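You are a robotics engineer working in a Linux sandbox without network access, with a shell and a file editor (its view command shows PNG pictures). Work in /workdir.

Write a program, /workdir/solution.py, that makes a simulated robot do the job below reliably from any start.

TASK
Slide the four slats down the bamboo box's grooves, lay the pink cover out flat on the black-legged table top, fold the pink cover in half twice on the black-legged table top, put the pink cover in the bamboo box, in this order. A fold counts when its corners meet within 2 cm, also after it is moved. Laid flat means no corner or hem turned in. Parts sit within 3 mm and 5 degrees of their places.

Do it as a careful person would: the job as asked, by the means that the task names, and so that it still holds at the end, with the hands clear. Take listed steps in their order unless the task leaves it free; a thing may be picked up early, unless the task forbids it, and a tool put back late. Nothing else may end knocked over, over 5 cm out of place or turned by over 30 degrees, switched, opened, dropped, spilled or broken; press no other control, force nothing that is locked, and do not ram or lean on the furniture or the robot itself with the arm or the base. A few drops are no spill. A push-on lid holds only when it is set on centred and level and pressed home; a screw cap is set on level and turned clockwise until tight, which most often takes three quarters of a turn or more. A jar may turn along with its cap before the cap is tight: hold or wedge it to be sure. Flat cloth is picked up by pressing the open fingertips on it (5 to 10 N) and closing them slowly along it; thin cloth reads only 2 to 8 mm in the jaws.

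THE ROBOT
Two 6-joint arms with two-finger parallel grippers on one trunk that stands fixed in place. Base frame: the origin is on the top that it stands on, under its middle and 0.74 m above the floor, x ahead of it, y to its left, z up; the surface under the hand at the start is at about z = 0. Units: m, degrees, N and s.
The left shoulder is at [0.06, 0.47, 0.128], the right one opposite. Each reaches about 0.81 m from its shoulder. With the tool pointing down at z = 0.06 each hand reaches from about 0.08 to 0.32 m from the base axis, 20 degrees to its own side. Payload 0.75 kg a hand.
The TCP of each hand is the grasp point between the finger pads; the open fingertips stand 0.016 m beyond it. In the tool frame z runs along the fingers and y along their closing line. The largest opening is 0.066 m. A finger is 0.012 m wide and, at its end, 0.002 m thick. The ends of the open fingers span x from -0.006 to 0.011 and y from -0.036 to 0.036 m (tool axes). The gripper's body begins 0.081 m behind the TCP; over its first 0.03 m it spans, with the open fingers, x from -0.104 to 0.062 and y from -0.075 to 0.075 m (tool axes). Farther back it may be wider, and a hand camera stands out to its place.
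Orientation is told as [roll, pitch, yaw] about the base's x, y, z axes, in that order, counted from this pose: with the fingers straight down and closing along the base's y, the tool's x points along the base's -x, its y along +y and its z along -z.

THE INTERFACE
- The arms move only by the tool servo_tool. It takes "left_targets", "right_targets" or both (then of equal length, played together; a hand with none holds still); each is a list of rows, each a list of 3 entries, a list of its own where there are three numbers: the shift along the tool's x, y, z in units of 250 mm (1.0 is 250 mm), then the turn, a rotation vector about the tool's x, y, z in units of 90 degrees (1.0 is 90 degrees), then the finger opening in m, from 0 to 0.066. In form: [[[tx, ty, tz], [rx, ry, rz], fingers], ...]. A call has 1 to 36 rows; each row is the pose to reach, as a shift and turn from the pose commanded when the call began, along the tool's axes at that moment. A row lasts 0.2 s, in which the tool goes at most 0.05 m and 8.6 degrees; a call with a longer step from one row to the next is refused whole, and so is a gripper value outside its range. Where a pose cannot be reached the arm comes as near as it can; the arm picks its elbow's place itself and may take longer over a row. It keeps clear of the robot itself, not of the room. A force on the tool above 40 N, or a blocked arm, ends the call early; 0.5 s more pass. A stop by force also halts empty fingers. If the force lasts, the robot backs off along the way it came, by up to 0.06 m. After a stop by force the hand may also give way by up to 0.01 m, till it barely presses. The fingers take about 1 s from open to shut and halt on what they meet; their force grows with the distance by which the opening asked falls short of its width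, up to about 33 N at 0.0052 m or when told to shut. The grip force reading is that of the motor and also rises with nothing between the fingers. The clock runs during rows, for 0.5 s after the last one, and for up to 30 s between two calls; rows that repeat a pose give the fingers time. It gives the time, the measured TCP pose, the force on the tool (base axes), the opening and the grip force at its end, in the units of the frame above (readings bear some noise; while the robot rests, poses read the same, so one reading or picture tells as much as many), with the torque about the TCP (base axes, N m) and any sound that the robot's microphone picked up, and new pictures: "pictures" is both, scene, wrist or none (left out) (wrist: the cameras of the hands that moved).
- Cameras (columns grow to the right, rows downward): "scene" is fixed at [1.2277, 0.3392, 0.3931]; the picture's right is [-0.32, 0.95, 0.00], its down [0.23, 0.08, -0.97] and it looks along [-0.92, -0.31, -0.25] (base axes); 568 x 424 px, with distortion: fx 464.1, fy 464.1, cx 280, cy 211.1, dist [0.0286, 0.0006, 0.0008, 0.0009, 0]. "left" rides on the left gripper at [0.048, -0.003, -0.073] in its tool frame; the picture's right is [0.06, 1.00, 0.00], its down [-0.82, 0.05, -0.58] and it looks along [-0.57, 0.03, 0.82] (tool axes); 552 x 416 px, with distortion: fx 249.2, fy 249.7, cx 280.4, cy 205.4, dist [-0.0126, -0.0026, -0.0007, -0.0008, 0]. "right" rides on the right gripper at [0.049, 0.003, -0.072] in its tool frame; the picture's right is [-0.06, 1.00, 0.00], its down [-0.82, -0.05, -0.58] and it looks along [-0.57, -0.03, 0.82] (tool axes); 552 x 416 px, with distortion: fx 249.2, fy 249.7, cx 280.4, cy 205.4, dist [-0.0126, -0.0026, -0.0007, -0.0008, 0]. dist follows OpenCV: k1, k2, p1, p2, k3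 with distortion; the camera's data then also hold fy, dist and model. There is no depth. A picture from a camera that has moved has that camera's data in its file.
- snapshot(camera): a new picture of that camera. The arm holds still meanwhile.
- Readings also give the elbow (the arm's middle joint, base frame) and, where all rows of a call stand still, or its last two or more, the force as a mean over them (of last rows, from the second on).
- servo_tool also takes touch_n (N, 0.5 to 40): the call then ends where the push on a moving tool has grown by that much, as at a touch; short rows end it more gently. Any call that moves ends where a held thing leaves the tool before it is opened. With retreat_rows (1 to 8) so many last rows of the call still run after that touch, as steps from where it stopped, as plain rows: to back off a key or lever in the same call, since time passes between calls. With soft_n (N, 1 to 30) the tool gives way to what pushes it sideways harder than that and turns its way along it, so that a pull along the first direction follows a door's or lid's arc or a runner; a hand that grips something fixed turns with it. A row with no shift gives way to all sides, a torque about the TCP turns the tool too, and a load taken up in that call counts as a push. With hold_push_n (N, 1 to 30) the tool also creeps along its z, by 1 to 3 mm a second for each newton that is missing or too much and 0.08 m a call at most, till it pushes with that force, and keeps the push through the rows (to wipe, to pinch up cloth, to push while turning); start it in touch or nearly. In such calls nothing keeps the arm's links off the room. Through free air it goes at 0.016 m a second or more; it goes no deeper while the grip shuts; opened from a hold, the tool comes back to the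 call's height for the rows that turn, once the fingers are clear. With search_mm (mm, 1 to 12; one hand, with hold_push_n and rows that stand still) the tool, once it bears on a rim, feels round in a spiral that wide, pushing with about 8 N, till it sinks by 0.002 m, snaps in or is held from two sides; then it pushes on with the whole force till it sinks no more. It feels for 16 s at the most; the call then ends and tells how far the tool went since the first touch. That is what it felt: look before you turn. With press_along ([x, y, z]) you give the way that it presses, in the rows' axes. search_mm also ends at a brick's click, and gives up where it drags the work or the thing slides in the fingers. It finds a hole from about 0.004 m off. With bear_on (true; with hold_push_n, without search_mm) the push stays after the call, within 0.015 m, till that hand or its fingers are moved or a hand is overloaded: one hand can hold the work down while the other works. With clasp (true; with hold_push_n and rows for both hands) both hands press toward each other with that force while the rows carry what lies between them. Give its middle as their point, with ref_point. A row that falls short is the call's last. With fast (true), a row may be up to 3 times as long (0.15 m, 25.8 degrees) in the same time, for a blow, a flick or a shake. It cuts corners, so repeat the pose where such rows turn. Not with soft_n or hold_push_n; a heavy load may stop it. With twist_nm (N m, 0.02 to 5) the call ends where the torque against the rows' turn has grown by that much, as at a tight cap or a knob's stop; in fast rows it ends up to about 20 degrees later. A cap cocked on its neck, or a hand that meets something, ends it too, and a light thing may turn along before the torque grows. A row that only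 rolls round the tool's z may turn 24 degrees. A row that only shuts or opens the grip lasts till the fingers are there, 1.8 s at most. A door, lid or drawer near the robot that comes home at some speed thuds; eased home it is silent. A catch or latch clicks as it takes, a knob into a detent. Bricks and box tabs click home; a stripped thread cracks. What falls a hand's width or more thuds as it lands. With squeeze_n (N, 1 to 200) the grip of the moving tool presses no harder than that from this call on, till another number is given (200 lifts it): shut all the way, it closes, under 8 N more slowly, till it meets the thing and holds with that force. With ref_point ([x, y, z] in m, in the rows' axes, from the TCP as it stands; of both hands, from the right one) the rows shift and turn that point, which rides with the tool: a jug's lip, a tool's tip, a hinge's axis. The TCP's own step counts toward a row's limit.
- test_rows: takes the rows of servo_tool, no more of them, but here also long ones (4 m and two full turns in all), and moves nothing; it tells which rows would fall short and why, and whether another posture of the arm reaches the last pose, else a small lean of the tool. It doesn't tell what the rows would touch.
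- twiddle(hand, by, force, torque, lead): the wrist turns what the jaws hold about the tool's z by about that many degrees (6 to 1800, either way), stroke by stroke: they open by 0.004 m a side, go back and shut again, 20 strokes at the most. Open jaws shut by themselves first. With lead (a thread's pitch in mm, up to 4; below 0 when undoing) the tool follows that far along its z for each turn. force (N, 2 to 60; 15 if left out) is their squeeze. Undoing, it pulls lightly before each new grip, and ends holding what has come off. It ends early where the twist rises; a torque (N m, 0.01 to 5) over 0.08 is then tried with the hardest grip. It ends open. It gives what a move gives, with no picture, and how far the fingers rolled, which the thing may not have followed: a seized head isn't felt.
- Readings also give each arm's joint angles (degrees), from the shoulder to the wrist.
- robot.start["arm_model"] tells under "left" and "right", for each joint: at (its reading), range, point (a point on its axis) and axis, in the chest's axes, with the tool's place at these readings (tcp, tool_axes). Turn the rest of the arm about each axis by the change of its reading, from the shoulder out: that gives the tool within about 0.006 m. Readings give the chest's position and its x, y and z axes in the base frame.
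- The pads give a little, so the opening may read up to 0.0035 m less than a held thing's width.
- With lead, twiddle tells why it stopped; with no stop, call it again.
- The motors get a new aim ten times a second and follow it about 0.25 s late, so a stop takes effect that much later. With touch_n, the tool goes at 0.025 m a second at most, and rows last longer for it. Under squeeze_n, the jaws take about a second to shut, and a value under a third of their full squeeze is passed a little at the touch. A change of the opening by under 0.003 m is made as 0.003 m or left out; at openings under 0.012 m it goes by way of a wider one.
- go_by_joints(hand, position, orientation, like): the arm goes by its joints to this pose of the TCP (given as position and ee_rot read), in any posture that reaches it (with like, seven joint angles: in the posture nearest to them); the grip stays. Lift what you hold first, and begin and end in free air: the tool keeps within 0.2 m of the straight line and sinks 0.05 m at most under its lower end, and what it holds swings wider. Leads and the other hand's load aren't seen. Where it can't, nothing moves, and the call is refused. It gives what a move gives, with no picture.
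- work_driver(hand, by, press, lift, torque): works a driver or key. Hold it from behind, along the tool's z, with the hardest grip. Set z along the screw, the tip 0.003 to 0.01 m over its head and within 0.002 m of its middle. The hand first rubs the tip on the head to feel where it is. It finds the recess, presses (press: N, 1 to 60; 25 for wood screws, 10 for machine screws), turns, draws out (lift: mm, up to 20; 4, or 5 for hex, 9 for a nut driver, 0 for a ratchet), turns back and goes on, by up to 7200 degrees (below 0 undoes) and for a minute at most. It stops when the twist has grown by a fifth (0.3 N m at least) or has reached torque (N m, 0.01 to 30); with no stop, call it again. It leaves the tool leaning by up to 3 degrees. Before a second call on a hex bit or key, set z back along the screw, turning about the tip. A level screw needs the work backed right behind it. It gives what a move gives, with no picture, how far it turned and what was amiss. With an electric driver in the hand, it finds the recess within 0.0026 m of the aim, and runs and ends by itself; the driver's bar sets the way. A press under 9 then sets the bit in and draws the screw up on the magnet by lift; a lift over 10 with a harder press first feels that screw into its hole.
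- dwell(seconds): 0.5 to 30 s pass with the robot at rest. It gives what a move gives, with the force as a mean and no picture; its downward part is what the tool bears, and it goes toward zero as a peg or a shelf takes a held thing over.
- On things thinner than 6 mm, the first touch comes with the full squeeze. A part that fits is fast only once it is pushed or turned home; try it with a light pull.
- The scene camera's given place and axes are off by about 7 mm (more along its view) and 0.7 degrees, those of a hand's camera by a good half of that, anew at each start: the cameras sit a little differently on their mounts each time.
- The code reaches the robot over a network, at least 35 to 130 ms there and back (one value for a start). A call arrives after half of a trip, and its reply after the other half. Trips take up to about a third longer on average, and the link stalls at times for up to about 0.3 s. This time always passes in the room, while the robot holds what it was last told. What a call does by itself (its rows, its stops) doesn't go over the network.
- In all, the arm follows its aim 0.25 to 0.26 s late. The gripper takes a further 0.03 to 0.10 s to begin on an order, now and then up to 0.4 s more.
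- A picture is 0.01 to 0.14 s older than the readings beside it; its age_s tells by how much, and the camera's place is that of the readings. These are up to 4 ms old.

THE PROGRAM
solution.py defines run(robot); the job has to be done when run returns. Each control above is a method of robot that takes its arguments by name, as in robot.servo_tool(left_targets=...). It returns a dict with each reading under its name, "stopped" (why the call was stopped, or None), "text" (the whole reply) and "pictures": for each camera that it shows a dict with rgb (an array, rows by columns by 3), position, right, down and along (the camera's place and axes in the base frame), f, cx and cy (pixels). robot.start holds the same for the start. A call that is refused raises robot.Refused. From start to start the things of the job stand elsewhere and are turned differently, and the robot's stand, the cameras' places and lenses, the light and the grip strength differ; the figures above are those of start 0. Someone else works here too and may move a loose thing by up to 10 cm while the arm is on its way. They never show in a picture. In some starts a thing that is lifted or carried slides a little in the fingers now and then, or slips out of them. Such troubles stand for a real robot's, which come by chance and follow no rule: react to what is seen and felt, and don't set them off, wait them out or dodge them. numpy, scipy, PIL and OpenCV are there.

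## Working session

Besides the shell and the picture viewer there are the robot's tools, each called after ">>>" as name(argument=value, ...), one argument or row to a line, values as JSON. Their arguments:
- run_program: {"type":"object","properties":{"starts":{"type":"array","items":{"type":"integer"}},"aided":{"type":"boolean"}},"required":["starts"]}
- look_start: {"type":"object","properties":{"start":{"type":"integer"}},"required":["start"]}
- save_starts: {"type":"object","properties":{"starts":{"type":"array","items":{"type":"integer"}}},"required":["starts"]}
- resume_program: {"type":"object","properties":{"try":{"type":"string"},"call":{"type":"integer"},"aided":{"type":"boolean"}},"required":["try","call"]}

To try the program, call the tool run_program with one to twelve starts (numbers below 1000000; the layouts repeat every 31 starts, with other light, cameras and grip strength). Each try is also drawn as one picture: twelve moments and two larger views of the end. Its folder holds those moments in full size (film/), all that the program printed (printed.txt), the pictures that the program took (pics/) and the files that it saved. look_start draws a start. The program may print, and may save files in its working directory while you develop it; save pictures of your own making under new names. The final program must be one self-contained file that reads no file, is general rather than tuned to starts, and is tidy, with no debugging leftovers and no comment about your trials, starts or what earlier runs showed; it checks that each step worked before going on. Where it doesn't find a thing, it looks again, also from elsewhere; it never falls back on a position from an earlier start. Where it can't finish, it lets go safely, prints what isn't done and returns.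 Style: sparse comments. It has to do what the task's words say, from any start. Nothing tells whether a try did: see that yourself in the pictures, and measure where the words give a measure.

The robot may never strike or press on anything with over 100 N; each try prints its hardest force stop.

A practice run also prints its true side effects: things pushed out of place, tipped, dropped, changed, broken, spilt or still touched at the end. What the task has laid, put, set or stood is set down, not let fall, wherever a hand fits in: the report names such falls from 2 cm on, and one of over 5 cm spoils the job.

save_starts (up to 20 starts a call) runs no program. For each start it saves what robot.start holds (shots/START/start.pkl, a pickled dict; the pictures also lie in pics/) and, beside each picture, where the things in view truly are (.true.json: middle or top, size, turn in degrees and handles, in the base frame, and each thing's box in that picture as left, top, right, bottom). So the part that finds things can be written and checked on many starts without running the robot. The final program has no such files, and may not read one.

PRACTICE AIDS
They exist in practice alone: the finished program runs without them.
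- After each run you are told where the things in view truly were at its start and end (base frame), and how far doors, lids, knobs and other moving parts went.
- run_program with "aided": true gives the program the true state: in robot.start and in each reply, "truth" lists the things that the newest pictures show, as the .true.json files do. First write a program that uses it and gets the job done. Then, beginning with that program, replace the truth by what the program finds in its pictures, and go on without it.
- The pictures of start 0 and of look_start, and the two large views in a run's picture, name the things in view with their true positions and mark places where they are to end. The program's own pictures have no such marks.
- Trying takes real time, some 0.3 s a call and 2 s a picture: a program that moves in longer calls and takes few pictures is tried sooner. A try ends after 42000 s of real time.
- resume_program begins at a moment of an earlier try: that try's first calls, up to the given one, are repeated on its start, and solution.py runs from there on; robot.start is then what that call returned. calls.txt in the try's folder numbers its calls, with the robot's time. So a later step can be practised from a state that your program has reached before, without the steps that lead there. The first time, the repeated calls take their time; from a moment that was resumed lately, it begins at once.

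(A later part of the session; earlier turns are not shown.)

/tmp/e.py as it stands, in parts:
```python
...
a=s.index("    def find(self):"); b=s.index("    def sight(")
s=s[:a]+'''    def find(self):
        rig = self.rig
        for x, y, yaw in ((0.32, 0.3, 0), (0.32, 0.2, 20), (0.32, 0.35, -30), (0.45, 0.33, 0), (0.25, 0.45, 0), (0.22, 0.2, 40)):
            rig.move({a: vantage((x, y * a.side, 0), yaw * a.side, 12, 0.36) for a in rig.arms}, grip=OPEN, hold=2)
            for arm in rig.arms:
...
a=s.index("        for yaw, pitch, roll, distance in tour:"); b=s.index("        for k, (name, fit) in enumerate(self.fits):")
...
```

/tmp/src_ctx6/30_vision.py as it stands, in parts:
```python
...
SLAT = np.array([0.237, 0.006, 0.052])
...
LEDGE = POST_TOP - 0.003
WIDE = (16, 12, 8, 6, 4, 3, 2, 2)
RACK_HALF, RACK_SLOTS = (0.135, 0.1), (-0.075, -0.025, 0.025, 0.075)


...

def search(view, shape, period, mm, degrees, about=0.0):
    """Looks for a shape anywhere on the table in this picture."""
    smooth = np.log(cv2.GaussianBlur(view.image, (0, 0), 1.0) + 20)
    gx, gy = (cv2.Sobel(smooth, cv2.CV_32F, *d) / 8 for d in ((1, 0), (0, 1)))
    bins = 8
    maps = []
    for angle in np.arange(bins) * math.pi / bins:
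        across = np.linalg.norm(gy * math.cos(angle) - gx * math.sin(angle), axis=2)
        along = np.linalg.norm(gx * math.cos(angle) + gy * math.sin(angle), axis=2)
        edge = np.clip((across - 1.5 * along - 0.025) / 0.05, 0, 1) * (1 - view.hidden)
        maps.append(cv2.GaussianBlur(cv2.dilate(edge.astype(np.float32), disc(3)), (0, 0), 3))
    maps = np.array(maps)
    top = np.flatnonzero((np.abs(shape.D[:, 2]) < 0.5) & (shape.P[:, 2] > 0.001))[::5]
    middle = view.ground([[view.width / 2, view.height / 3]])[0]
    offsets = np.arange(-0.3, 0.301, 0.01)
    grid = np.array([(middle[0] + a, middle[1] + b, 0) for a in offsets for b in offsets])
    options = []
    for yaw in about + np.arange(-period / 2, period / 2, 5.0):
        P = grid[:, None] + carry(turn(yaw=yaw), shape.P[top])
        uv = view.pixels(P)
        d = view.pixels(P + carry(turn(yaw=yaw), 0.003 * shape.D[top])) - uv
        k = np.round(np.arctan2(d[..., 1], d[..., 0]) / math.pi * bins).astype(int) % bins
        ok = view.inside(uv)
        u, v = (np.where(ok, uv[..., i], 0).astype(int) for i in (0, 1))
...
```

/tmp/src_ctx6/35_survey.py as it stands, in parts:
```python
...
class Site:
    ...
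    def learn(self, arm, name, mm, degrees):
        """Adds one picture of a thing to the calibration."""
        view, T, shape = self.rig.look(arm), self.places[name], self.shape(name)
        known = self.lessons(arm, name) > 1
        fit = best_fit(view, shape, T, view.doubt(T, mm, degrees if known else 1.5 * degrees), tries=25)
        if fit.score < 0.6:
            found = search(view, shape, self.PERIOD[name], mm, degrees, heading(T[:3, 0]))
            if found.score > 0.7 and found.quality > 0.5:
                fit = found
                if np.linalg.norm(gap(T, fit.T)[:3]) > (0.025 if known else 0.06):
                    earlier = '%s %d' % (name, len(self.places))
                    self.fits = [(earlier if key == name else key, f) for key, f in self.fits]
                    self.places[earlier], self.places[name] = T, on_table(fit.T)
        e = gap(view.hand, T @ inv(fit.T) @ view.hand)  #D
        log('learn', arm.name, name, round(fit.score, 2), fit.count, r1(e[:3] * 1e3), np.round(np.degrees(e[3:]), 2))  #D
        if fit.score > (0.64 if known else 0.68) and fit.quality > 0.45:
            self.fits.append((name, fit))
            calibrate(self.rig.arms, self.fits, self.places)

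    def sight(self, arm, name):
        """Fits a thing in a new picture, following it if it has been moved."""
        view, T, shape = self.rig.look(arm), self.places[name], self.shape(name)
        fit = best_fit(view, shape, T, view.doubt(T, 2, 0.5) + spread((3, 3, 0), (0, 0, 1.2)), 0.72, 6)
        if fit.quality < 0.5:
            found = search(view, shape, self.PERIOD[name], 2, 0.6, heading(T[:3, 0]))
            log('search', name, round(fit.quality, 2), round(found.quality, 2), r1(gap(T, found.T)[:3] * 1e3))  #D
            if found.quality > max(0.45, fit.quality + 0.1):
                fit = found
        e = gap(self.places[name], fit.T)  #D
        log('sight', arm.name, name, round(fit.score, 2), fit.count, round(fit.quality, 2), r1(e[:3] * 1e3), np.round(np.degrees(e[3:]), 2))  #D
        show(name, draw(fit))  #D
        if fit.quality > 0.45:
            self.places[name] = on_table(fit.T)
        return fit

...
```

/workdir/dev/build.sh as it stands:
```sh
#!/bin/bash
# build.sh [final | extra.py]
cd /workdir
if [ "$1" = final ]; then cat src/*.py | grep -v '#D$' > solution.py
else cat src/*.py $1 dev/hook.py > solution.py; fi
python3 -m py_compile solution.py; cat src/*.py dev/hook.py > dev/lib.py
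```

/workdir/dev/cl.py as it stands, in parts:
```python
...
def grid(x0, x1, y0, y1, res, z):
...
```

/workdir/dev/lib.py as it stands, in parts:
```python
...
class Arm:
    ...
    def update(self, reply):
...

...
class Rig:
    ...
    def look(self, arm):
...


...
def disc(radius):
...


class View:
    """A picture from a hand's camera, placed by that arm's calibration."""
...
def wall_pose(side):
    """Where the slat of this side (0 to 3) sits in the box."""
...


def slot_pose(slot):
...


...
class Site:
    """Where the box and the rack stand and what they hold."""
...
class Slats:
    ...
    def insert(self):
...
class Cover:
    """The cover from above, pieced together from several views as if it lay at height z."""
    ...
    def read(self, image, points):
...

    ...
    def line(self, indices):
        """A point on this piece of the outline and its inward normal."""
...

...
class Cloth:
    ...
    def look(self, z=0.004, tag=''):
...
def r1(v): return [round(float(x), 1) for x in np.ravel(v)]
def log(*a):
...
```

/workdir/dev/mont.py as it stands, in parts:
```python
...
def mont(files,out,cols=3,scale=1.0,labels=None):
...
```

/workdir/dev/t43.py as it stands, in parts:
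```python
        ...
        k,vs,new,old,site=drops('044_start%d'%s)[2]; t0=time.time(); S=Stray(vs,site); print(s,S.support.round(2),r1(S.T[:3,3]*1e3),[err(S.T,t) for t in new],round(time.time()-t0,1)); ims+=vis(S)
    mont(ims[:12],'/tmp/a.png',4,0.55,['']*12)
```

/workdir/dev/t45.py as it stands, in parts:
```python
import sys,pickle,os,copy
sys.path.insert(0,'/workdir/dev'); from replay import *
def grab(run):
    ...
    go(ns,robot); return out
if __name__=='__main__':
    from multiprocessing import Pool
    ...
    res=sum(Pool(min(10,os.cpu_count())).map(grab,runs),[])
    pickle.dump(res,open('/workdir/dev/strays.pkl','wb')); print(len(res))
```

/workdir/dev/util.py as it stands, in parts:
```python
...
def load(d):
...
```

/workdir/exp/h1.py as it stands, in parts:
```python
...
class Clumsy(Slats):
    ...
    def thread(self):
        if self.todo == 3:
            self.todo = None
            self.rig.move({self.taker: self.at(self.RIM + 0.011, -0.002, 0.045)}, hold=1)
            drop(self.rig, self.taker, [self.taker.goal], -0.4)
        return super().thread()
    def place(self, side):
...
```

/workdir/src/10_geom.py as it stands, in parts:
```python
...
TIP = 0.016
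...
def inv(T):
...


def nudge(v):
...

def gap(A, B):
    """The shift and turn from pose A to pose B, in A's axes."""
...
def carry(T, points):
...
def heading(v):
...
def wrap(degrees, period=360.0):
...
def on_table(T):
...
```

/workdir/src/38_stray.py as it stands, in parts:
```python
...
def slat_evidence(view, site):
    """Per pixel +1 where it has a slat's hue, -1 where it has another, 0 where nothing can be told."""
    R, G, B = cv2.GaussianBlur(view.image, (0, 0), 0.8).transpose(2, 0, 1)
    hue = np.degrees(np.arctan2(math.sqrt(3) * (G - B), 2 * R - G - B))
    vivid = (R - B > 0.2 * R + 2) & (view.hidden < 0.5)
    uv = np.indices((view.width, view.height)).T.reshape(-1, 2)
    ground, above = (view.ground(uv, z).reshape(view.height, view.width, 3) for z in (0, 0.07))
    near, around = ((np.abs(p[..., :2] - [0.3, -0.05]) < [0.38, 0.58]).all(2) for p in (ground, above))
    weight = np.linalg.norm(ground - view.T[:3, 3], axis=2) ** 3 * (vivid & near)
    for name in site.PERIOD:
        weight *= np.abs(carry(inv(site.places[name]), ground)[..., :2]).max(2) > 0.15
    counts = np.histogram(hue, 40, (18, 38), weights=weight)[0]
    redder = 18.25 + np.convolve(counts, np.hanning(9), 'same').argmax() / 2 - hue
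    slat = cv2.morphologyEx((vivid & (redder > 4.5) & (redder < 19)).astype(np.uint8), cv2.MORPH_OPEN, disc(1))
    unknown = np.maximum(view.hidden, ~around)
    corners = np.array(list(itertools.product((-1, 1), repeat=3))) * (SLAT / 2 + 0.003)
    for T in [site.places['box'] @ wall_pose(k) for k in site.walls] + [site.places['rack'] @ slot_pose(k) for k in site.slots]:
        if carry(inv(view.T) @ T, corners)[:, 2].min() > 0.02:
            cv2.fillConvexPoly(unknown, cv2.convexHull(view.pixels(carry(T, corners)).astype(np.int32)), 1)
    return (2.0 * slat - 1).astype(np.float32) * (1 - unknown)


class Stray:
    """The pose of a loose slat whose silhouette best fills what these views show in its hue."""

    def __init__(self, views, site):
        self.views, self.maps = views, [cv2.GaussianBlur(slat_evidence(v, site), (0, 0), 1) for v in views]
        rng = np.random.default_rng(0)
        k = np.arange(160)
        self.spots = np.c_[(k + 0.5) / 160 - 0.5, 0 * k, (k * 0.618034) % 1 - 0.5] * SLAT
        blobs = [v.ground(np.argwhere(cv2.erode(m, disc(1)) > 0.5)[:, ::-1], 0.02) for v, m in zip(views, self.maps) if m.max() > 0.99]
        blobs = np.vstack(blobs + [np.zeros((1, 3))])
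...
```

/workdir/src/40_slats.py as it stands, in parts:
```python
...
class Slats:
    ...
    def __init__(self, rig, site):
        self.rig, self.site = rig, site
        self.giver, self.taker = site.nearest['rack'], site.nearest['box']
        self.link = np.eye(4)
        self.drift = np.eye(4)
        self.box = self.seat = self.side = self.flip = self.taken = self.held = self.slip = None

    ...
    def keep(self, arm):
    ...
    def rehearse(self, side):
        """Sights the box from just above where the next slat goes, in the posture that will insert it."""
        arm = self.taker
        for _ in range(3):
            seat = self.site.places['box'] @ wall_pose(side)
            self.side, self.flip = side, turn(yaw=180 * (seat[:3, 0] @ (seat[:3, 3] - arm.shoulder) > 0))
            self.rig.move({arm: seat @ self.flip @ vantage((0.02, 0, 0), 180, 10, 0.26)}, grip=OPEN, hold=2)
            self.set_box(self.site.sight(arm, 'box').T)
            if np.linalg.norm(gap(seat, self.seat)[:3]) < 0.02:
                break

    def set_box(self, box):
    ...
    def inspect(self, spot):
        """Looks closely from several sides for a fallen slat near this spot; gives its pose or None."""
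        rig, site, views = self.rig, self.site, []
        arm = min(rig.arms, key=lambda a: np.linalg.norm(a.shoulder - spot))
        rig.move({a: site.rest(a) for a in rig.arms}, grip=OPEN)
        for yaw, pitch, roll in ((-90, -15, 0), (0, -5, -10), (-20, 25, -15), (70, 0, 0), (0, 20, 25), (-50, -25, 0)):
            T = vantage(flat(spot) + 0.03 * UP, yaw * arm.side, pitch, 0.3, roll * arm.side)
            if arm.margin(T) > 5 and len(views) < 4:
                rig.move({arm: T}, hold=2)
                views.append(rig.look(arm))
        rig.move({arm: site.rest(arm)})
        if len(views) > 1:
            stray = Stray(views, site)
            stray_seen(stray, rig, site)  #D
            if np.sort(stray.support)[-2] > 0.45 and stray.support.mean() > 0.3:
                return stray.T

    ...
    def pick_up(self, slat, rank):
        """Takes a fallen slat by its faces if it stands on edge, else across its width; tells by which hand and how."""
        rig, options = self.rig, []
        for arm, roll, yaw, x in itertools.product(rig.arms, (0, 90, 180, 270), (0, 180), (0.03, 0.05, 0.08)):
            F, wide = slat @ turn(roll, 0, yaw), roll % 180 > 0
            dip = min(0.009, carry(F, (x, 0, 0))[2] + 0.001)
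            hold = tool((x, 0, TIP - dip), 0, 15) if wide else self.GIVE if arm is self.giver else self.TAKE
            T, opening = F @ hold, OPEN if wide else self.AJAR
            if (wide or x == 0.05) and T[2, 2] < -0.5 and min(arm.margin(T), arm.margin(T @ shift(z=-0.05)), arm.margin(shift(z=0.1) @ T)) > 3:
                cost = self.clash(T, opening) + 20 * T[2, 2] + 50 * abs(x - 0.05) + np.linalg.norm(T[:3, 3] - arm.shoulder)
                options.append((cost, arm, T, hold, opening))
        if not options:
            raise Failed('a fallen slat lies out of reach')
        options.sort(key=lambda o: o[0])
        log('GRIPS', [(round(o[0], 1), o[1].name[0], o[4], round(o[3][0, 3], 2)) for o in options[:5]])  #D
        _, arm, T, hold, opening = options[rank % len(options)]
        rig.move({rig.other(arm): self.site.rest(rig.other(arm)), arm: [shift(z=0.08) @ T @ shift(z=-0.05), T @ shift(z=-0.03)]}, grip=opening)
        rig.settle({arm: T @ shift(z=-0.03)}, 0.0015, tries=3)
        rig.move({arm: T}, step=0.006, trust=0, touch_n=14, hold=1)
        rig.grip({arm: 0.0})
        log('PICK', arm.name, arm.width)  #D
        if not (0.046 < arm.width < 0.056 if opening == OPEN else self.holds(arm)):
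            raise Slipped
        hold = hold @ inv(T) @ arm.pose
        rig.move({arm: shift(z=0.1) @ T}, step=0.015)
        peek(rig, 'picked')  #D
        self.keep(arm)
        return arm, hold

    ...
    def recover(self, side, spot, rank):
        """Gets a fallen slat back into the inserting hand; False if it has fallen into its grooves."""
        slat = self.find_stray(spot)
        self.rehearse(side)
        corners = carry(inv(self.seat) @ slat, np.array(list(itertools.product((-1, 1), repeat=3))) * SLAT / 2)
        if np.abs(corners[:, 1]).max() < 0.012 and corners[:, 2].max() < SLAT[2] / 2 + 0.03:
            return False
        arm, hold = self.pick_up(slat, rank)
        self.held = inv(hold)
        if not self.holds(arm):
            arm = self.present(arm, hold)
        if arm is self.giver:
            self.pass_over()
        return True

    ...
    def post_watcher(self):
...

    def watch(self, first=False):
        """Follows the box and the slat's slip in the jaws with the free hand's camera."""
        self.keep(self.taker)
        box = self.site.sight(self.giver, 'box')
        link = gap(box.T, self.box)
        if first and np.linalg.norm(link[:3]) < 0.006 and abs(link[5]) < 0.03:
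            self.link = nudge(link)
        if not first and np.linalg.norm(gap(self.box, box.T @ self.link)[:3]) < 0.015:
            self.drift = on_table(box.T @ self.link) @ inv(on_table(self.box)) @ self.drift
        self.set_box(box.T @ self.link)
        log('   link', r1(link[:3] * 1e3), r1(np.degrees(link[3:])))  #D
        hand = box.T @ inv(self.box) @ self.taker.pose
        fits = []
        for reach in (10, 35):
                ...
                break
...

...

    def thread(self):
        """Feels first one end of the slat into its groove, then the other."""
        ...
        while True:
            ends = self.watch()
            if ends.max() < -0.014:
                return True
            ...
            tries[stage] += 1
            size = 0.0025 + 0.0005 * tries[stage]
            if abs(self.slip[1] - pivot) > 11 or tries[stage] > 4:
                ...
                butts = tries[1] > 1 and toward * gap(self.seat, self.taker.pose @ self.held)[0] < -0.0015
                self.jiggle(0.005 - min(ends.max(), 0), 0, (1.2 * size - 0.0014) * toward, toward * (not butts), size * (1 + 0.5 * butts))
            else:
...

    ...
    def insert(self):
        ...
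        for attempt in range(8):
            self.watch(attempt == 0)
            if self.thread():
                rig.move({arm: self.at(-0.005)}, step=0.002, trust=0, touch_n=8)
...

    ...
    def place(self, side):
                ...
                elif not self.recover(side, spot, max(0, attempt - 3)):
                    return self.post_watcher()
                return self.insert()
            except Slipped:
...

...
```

```bash
cd /workdir && dev/build.sh exp/h1.py && cat > dev/t46.py <<'E'
import sys,pickle,types,time
sys.path.insert(0,'/workdir/dev')
import lib; from lib import *; from mont import mont
D=pickle.load(open('/workdir/dev/strays.pkl','rb'))
def mk(d):
    vs=[]
    for w in d['views']:
        v=View.__new__(View); v.__dict__.update(w); v.image=cv2.GaussianBlur(v.rgb.astype(np.float32),(0,0),0.7); vs.append(v)
    site=Site(None); site.places,site.walls,site.slots=d['places'],d['walls'],d['slots']
    return vs,site
def loose(d):
    P=d['places']; seats=[P['box']@wall_pose(k) for k in d['walls']]+[P['rack']@slot_pose(k) for k in d['slots']]
    return [t for t in d['truth'] if min([np.linalg.norm(T[:3,3]-t['centre']) for T in seats]+[1])>0.012]
def tpose(t,roll=None):
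    return t
if __name__=='__main__':
    import matplotlib; matplotlib.use('Agg'); import matplotlib.pyplot as plt
    fig,ax=plt.subplots(3,4,figsize=(13,9))
    pick=[i for i,d in enumerate(D) if d['support'].max()==0][:2]+[i for i,d in enumerate(D) if d['support'].min()>0.8][:1]
    pick[1]=[i for i,d in enumerate(D) if d['support'].max()==0 and '046_start4' in d['run']][0]
    for r,i in enumerate(pick):
        vs,site=mk(D[i])
        for c,v in enumerate(vs[:4]):
            L=np.log(v.image+4)[:260:2,::2].reshape(-1,3); ok=v.hidden[:260:2,::2].ravel()<0.5
            ax[r,c].scatter((L[:,0]-L[:,1])[ok],(L[:,1]-L[:,2])[ok],s=1,c=np.clip(v.rgb[:260:2,::2].reshape(-1,3)[ok]/200,0,1)); ax[r,c].set_xlim(0,1); ax[r,c].set_ylim(-0.2,1.2); ax[r,c].grid()
    plt.tight_layout(); plt.savefig('/tmp/a.png',dpi=90)
E
python3 dev/t46.py
```

```text
Traceback (most recent call last):
  File "/workdir/dev/t46.py", line 17, in <module>
    import matplotlib; matplotlib.use('Agg'); import matplotlib.pyplot as plt
    ^^^^^^^^^^^^^^^^^
ModuleNotFoundError: No module named 'matplotlib'
```

View /tmp/a.png

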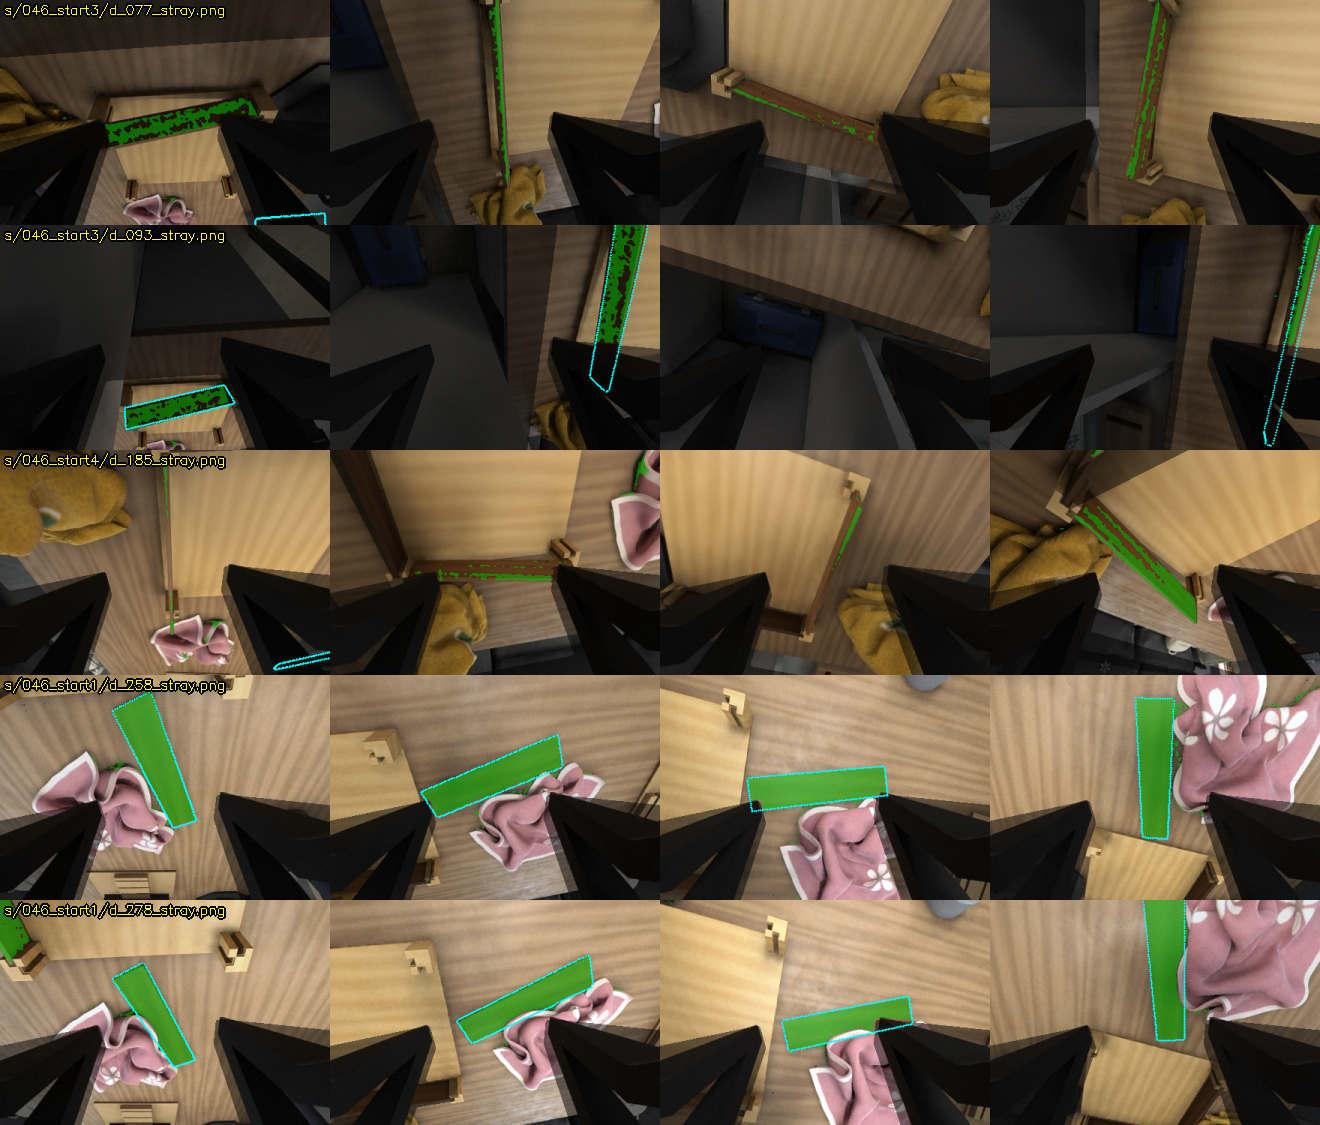

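```bash
cd /workdir && python3 - <<'E'
import sys; sys.path.insert(0,'dev'); from t46 import *
pick=[[i for i,d in enumerate(D) if d['support'].max()==0 and r in d['run']][0] for r in ('046_start3','046_start4')]+[i for i,d in enumerate(D) if d['support'].min()>0.8][:1]
ims=[]
for i in pick:
    vs,site=mk(D[i])
    for v in vs[:4]:
        L=np.log(v.image+4)[:260].reshape(-1,3); ok=v.hidden[:260].ravel()<0.5
        im=np.full((280,250,3),255,np.uint8)
        for g in np.arange(0,1.21,0.2): cv2.line(im,(int(g*250),0),(int(g*250),280),(200,200,200)); cv2.line(im,(0,int(240-g*200)),(250,int(240-g*200)),(200,200,200))
        x=np.clip((L[:,0]-L[:,1])*250,0,249).astype(int)[ok]; y=np.clip(240-(L[:,1]-L[:,2])*200,0,279).astype(int)[ok]
        im[y,x]=np.clip(v.rgb[:260].reshape(-1,3)[ok][:,::-1]*1.3,0,255); ims.append(im)
mont(ims,'/tmp/a.png',4,1.0,['']*12)
E
```

```text
(no output)
```

View /tmp/a.png

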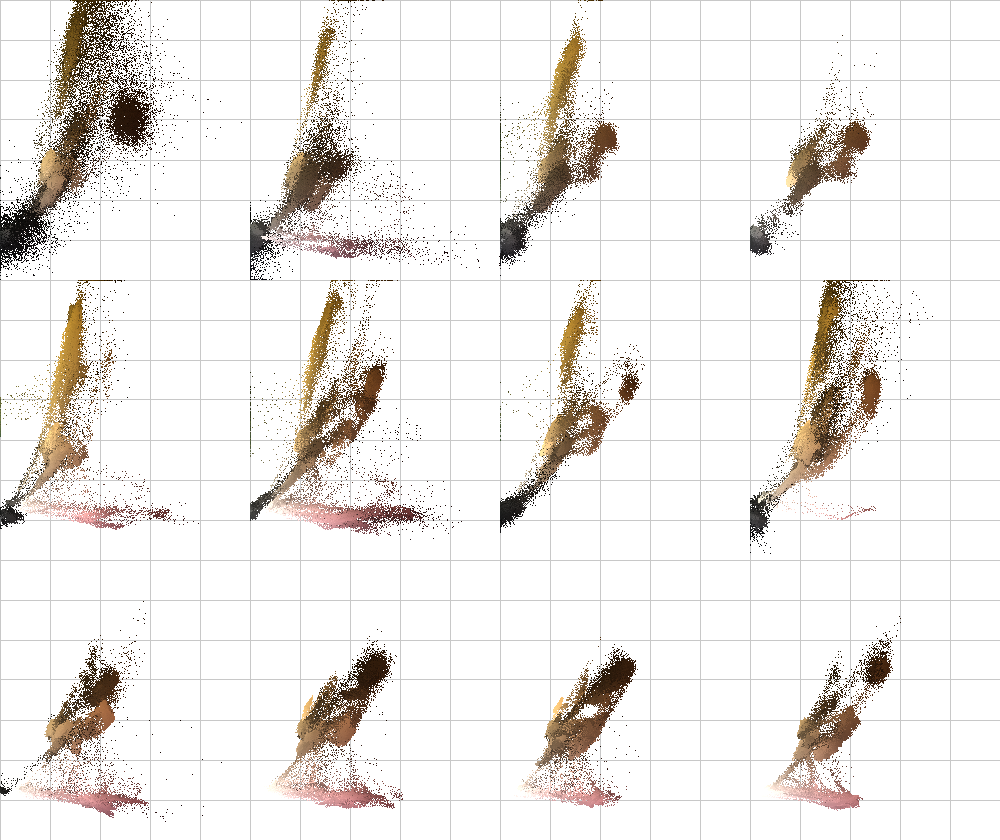

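```bash
cd /workdir && python3 - <<'E'
p='src/38_stray.py'; s=open(p).read()
a=s.index('    """Per pixel +1'); b=s.index("    unknown = ")
s=s[:a]+'''    """Per pixel +1 where it has a slat's colour, -1 where it has another, 0 where nothing can be told."""
    R, G, B = np.log(cv2.GaussianBlur(view.image, (0, 0), 0.8) + 4).transpose(2, 0, 1)
    red, yellow = R - G - 0.27 * (G - B), G - B
    uv = np.indices((view.width, view.height)).T.reshape(-1, 2)
    ground, above = (view.ground(uv, z).reshape(view.height, view.width, 3) for z in (0, 0.07))
    table, around = ((np.abs(p[..., :2] - [0.3, -0.05]) < [0.38, 0.58]).all(2) for p in (ground, above))
    table &= (view.hidden < 0.5) & (yellow > 0.15) & (yellow < 0.6)
    for name in site.PERIOD:
        table &= np.abs(carry(inv(site.places[name]), ground)[..., :2]).max(2) > 0.15
    if table.sum() < 500:
        return np.zeros_like(red)
    slat = (red > np.percentile(red[table], 40) + 0.065) & (yellow > np.median(yellow[table]) - 0.1)
    slat = cv2.morphologyEx(slat.astype(np.uint8), cv2.MORPH_OPEN, disc(1))
'''+s[b:]
s=s.replace("show in its hue","show in its colour")
open(p,'w').write(s)
E
dev/build.sh exp/h1.py; cat > dev/t47.py <<'E'
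import sys; sys.path.insert(0,'/workdir/dev'); from t46 import *
def err(T,t): return np.round((T[:3,3]-t['centre'])*1e3).astype(int).tolist(), round(wrap(heading(T[:3,0])-t['yaw'],180)), round(abs(wrap(math.degrees(math.acos(T[2,2])),180)))-round(abs(wrap(t['tilt'],180)))
def one(i):
    d=D[i]; vs,site=mk(d); S=Stray(vs,site); ts=loose(d)
    return ' '.join(map(str,(i,d['run'][1:3]+d['run'][9:],(d['support']*10).astype(int),(S.support*10).astype(int),[err(S.T,t) for t in ts[:1]])))
if __name__=='__main__':
    from multiprocessing import Pool
    for l in Pool(2).map(one,[int(a) for a in sys.argv[1:]] or range(len(D))): print(l)
E
OMP_NUM_THREADS=1 python3 dev/t47.py | sed 's/, /,/g'
```

```text
0 451 [7 6 0 2] [9 9 8 9] [([0,-6,-1],-1,0)]
1 451 [6 7 0 2] [7 9 7 9] [([2,-6,0],-1,1)]
2 451 [6 6 0 1] [7 9 7 9] [([-1,-6,-1],-1,1)]
3 451 [7 6 0 2] [9 9 8 9] [([-1,-6,-1],-1,0)]
4 452 [1 9 9 7] [9 6 8 9] [([4,3,2],0,-1)]
5 452 [0 7 6 9] [9 7 8 9] [([4,2,0],1,7)]
6 452 [8 6 9 8] [9 8 8 9] [([6,0,1],0,3)]
7 452 [  3  -1 -10   9] [8 8 8 8] []
8 454 [4 8 0 4] [9 8 0 6] [([0,0,0],0,4)]
9 456 [8 8 9 9] [8 9 8 8] [([-3,4,1],0,3)]
10 456 [9 9 8 9] [9 9 7 9] []
11 456 [7 9 5 9] [-3  9  8  9] [([2,6,-3],0,1)]
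12 456 [8 9 9 9] [9 9 9 8] [([-3,3,0],1,7)]
13 456 [8 9 9 9] [8 9 9 8] [([-2,4,0],0,6)]
14 461 [7 7 1 2] [8 9 8 9] [([-1,-6,-1],-1,1)]
15 461 [7 6 9] [8 6 8] [([2,-7,-1],-2,-6)]
16 461 [8 7 9 8] [9 9 7 9] [([3,-4,0],-1,-6)]
17 461 [8 4 0 2] [8 4 0 2] [([-2,-7,0],2,-4)]
18 461 [9 9 9 9] [ 9  9 -1  8] [([1,-9,3],0,-7)]
19 461 [8 8 7 7] [8 8 1 3] [([1,-8,1],0,0)]
20 461 [7 5 6 8] [ 7  5 -1  8] [([-6,-9,14],-1,-49)]
21 461 [6 5 8 8] [ 8  6 -2  3] [([-12,-15,21],-1,-70)]
22 461 [5 4 7 7] [ 6  5 -2  7] [([-14,-14,22],-1,-71)]
23 461 [4 3 7 7] [ 5  3 -1  7] [([-17,-12,22],-1,-76)]
24 461 [5 5 7 7] [ 6  5 -1  7] [([-12,-18,21],-1,-73)]
25 461 [5 4 7 7] [ 6  5 -1  7] [([-15,-13,20],-1,-74)]
26 462 [5 5 8] [8 2 2] [([4,2,1],1,-1)]
27 462 [3 9 9 7] [9 5 9 9] [([4,2,2],0,-5)]
28 462 [4 7 9] [8 7 9] [([4,1,1],0,-3)]
29 462 [8 3 0 0] [8 3 1 1] [([5,-2,2],1,0)]
30 462 [8 7 8 8] [9 8 8 9] [([5,0,1],0,3)]
31 462 [5 6 0 6] [8 8 8 9] []
32 463 [0 0 0 0] [8 9 8 9] [([-6,1,-1],0,1)]
33 463 [4 4 0 4] [8 6 0 4] [([1,3,-1],0,0)]
34 463 [0 0 0 0] [8 8 8 9] [([-4,1,-1],0,1)]
35 464 [8 4 0 0] [9 4 0 0] [([1,4,-1],1,0)]
36 464 [7 9 4 9] [9 9 2 7] [([-1,0,0],1,-7)]
37 464 [0 0 0 0] [0 8 8 9] [([0,2,-2],0,0)]
38 464 [0 0 0 0] [-1  8  8  9] [([0,4,-2],0,0)]
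39 464 [0 0 0 0] [-1  8  8  9] [([1,4,-3],0,0)]
40 464 [0 0 0 0] [0 8 8 9] [([0,2,-2],0,-1)]
41 464 [0 0 0 0] [0 8 8 9] [([0,3,-2],0,1)]
42 465 [-8  0  0  0] [8 9 9 9] [([-60,-878,28],9,14)]
43 465 [ 7  6  8 -3] [8 8 9 8] [([-59,-878,27],9,13)]
44 465 [0 3 4] [0 3 3] [([-9,3,2],0,3)]
45 465 [5 4 8 8] [7 9 8 9] [([-12,3,2],0,1)]
46 465 [8 8 9] [8 6 1] [([-9,4,2],0,-5)]
47 465 [7 6 5 9] [2 2 5 9] [([-11,2,2],0,-2)]
48 465 [9 8 8 9] [7 0 8 9] [([-10,1,1],0,-4)]
49 465 [9 9 9 5] [9 9 9 0] [([-8,2,1],0,-1)]
50 465 [9 9 8 9] [9 9 4 6] [([-7,0,0],0,-5)]
51 467 [6 1 4 7] [7 8 9 9] [([-1,1,0],-1,2)]
52 467 [7 4 0 2] [7 4 0 3] [([-1,2,-1],2,-5)]
53 467 [9 9 9 9] [9 9 7 7] [([-2,-1,2],0,-6)]
54 467 [1 5 7] [1 5 5] [([-5,1,5],2,-18)]
55 467 [9 9 9 9] [9 9 8 9] [([-3,1,1],0,2)]
56 467 [0 4 2] [0 4 2] [([-5,-11,31],1,-56)]
57 467 [8 9 9 9] [8 8 6 9] [([-1,2,0],0,-3)]
```

```bash
cd /workdir && python3 - <<'E'
import sys; sys.path.insert(0,'dev'); from ed import sub
sub('38_stray.py',("""    red, yellow = R - G - 0.27 * (G - B), G - B
""","""    red, yellow, hue = R - G - 0.27 * (G - B), G - B, np.degrees(np.arctan2(G - B, R - G))
"""),("""    slat = (red > np.percentile(red[table], 40) + 0.065) & (yellow > np.median(yellow[table]) - 0.1)
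    slat = cv2.morphologyEx(slat.astype(np.uint8), cv2.MORPH_OPEN, disc(1))
""","""    redder = np.median(hue[table]) - hue
    slat = ((red > np.percentile(red[table], 40) + 0.065) | (redder > 7) & (R - B > 0.25)) & (redder < 28)
    slat = cv2.morphologyEx(slat.astype(np.uint8), cv2.MORPH_OPEN, disc(1))
"""))
E
dev/build.sh exp/h1.py; OMP_NUM_THREADS=1 python3 dev/t47.py 0 4 5 8 11 15 16 17 18 19 20 26 27 29 32 35 36 37 44 46 47 48 49 50 52 54 56 57| sed 's/, /,/g'
```

```text
0 451 [7 6 0 2] [9 9 8 9] [([0,-6,0],-1,-1)]
4 452 [1 9 9 7] [9 9 8 9] [([4,3,2],0,-2)]
5 452 [0 7 6 9] [9 9 8 9] [([4,2,0],1,7)]
8 454 [4 8 0 4] [9 8 3 8] [([-1,1,1],0,5)]
11 456 [7 9 5 9] [8 9 6 9] [([1,4,1],0,1)]
15 461 [7 6 9] [8 6 9] [([3,-5,1],-1,-6)]
16 461 [8 7 9 8] [9 9 9 9] [([3,-4,0],-1,-6)]
17 461 [8 4 0 2] [8 4 0 2] [([-1,-7,1],2,-6)]
18 461 [9 9 9 9] [9 9 9 9] [([0,-5,3],0,-6)]
19 461 [8 8 7 7] [8 8 6 7] [([1,-7,2],0,-3)]
20 461 [7 5 6 8] [7 5 6 8] [([-6,-10,14],-1,-46)]
26 462 [5 5 8] [8 5 9] [([5,3,4],1,-3)]
27 462 [3 9 9 7] [9 9 9 9] [([4,2,2],1,-4)]
29 462 [8 3 0 0] [8 3 0 1] [([6,0,2],1,4)]
32 463 [0 0 0 0] [8 9 8 9] [([-7,1,-2],0,1)]
35 464 [8 4 0 0] [9 4 0 0] [([1,4,-1],1,-1)]
36 464 [7 9 4 9] [9 9 7 9] [([-1,-1,2],0,-6)]
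37 464 [0 0 0 0] [0 7 8 9] [([0,0,-1],0,0)]
44 465 [0 3 4] [0 3 4] [([-11,2,15],-1,9)]
46 465 [8 8 9] [8 8 9] [([-9,5,4],0,-4)]
47 465 [7 6 5 9] [7 6 5 9] [([-11,0,3],0,-3)]
48 465 [9 8 8 9] [9 8 8 9] [([-10,2,2],0,1)]
49 465 [9 9 9 5] [9 9 9 5] [([-8,1,2],0,-2)]
50 465 [9 9 8 9] [9 9 8 9] [([-8,1,2],0,-3)]
52 467 [7 4 0 2] [7 4 0 3] [([-2,-1,2],1,-7)]
54 467 [1 5 7] [1 5 7] [([-1,2,6],1,-4)]
56 467 [0 4 2] [0 4 2] [([-5,-11,22],1,-53)]
57 467 [8 9 9 9] [8 9 9 9] [([-3,1,1],0,-3)]
```

```bash
cd /workdir && python3 - <<'E'
import sys; sys.path.insert(0,'dev'); from ed import sub
sub('38_stray.py',("unknown = np.maximum(view.hidden, ~around)","unknown = np.maximum(np.maximum(view.hidden, ~around), 0.8 * (redder > 28) * (R > G))"),
("return (2.0 * slat - 1).astype(np.float32) * (1 - unknown)","return ((2.0 * slat - 1) * (1 - unknown)).astype(np.float32)"))
E
dev/build.sh exp/h1.py; OMP_NUM_THREADS=1 python3 dev/t47.py 4 5 12 15 16 19 20 21 23 25 28 36 47 53 | sed 's/, /,/g'
```

```text
4 452 [1 9 9 7] [9 9 9 9] [([5,2,2],0,-1)]
5 452 [0 7 6 9] [9 9 8 9] [([4,2,0],1,7)]
12 456 [8 9 9 9] [9 9 9 9] [([-3,4,0],1,7)]
15 461 [7 6 9] [8 6 9] [([3,-5,1],-1,-7)]
16 461 [8 7 9 8] [9 9 9 9] [([3,-4,0],-1,-6)]
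19 461 [8 8 7 7] [8 8 7 7] [([1,-7,3],0,-7)]
20 461 [7 5 6 8] [7 6 5 7] [([0,-5,3],-1,-7)]
21 461 [6 5 8 8] [6 6 6 6] [([-2,-6,10],0,-28)]
23 461 [4 3 7 7] [3 3 4 5] [([-3,-7,11],-1,-28)]
25 461 [5 4 7 7] [5 4 5 5] [([-5,-11,15],0,-42)]
28 462 [4 7 9] [8 7 9] [([4,1,2],0,-5)]
36 464 [7 9 4 9] [9 9 7 9] [([-1,-1,2],0,-6)]
47 465 [7 6 5 9] [8 6 5 9] [([-11,1,4],0,-4)]
53 467 [9 9 9 9] [9 9 9 9] [([-2,0,3],0,-6)]
```

```bash
cd /workdir && python3 - <<'E'
import sys; sys.path.insert(0,'dev'); from ed import sub
sub('30_vision.py',
("WIDE = (16, 12, 8, 6, 4, 3, 2, 2)\n","WIDE = (16, 12, 8, 6, 4, 3, 2, 2)\nCUBE = np.array(list(itertools.product((-0.5, 0.5), repeat=3)))\n"),
('''def search(view, shape, period, mm, degrees, about=0.0):
    """Looks for a shape anywhere on the table in this picture."""''','''def search(view, shape, period, mm, degrees, last=None):
    """Looks for a shape on the table in this picture: anywhere, or about where it last stood."""'''),
("""    middle = view.ground([[view.width / 2, view.height / 3]])[0]
    offsets = np.arange(-0.3, 0.301, 0.01)
""","""    if last is None:
        middle, about, reach = view.ground([[view.width / 2, view.height / 3]])[0], 0.0, 0.3
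    else:
        middle, about, reach = last[:3, 3], heading(last[:3, 0]), 0.14
    offsets = np.arange(-reach, reach + 0.001, 0.01)
"""))
sub('35_survey.py',
("mm, degrees, heading(T[:3, 0]))","mm, degrees, T)"),
('''    def sight(self, arm, name):
        """Fits a thing in a new picture, following it if it has been moved."""
        view, T, shape = self.rig.look(arm), self.places[name], self.shape(name)
''','''    def sight(self, arm, name, slat=None):
        """Fits a thing in a new picture, past a slat at this pose, and follows it if it has been moved."""
        view, T, shape = self.rig.look(arm), self.places[name], self.shape(name)
        if slat is not None:
            corners = carry(inv(T) @ slat, CUBE * SLAT)
            shape.blocks.append([corners.min(0), corners.max(0)])
'''),
("""        if fit.quality < 0.5:
            found = search(view, shape, self.PERIOD[name], 2, 0.6, heading(T[:3, 0]))
            log('search', name, round(fit.quality, 2), round(found.quality, 2), r1(gap(T, found.T)[:3] * 1e3))  #D
            if found.quality > max(0.45, fit.quality + 0.1):
                fit = found
""","""        if fit.score < 0.55 or fit.count < 120:
            found = search(view, shape, self.PERIOD[name], 2, 0.6, T)
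            log('search', name, round(fit.score, 2), fit.count, round(found.score, 2), found.count, r1(gap(T, found.T)[:3] * 1e3))  #D
            if found.score > max(0.55, fit.score + 0.1) and found.count > 120:
                fit = found
"""),
("""        if fit.quality > 0.45:
            self.places[name] = on_table(fit.T)
""","""        if fit.score > 0.45 and fit.count > 120:
            self.places[name] = on_table(fit.T)
"""))
sub('38_stray.py',("    corners = np.array(list(itertools.product((-1, 1), repeat=3))) * (SLAT / 2 + 0.003)\n","    corners = CUBE * (SLAT + 0.006)\n"))
sub('40_slats.py',
("np.array(list(itertools.product((-1, 1), repeat=3))) * SLAT / 2)","CUBE * SLAT)"),
("""        self.rehearse(side)
        corners""","""        self.rehearse(side)
        self.post_watcher()
        self.tie(self.site.sight(self.giver, 'box', slat))
        corners"""),
("""                    return self.post_watcher()
""","""                    return
"""),
("""    def watch(self, first=False):
        \"\"\"Follows the box and the slat's slip in the jaws with the free hand's camera.\"\"\"
        self.keep(self.taker)
        box = self.site.sight(self.giver, 'box')
        link = gap(box.T, self.box)
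        if first and np.linalg.norm(link[:3]) < 0.006 and abs(link[5]) < 0.03:
            self.link = nudge(link)
        if not first and np.linalg.norm(gap(self.box, box.T @ self.link)[:3]) < 0.015:
            self.drift = on_table(box.T @ self.link) @ inv(on_table(self.box)) @ self.drift
        self.set_box(box.T @ self.link)
        log('   link', r1(link[:3] * 1e3), r1(np.degrees(link[3:])))  #D
""","""    def tie(self, box):
        \"\"\"Relates the watching hand's sighting of the box to that of the inserting hand.\"\"\"
        link = gap(box.T, self.box)
        log('   link', r1(link[:3] * 1e3), r1(np.degrees(link[3:])))  #D
        if not self.tied and np.linalg.norm(link[:3]) < 0.006 and abs(link[5]) < 0.03:
            self.link = nudge(link)
        if self.tied and np.linalg.norm(gap(self.box, box.T @ self.link)[:3]) < 0.015:
            self.drift = on_table(box.T @ self.link) @ inv(on_table(self.box)) @ self.drift
        self.tied = True
        self.set_box(box.T @ self.link)

    def watch(self):
        \"\"\"Follows the box and the slat's slip in the jaws with the free hand's camera.\"\"\"
        self.keep(self.taker)
        box = self.site.sight(self.giver, 'box', self.taker.pose @ self.held)
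        self.tie(box)
"""),
("""        arm = self.taker
        for _ in range(3):
            seat =""","""        arm, self.tied = self.taker, False
        for _ in range(3):
            seat ="""),
("self.box = self.seat = self.side = self.flip = self.taken = self.held = self.slip = None","self.box = self.seat = self.side = self.flip = self.taken = self.held = self.slip = self.tied = self.cover = None"),
("""            self.watch(attempt == 0)
            if self.thread():""","""            self.watch()
            if self.thread(0.0025 + 0.0025 * min(attempt, 4)):"""),
("    def thread(self):","    def thread(self, sweep):"),
("size = 0.0025 + 0.0005 * tries[stage]","size = sweep + 0.0005 * tries[stage]"),
("(1.2 * size - 0.0014) * toward, toward * (not butts)","(0.0016 + 0.0006 * tries[1]) * toward, toward * (not butts)"),
("""            box = self.site.sight(self.giver, 'box')
            self.set_box(box.T @ self.link)
            slips""","""            box = self.site.sight(self.giver, 'box', self.seat)
            self.tie(box)
            slips"""),
("""            stray = Stray(views, site)
            stray_seen""","""            stray, self.cover = Stray(views, site), Cover(views, 0.012)
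            stray_seen"""),
("""                options.append((cost, arm, T, hold, opening))""","""                if slat[2, 3] < 0.012:
                    cost += 12 * self.cover.read(self.cover.mask, carry(T, [(0, y, TIP) for y in (-0.04, -0.03, 0.03, 0.04)])).mean()
                options.append((cost, arm, T, hold, opening))"""),
)
E
sed -i 's/def thread(self):/def thread(self, s):/; s/super().thread()/super().thread(s)/' exp/h1.py; dev/build.sh exp/h1.py; grep -h "^sight" runs/039*/dbg.txt | awk '{k=$2" "$3; if(!(k in m)||$5<m[k])m[k]=$5} END{for(k in m)print k,m[k]}'
```

```text
left box 885
right box 396
left rack 254
```

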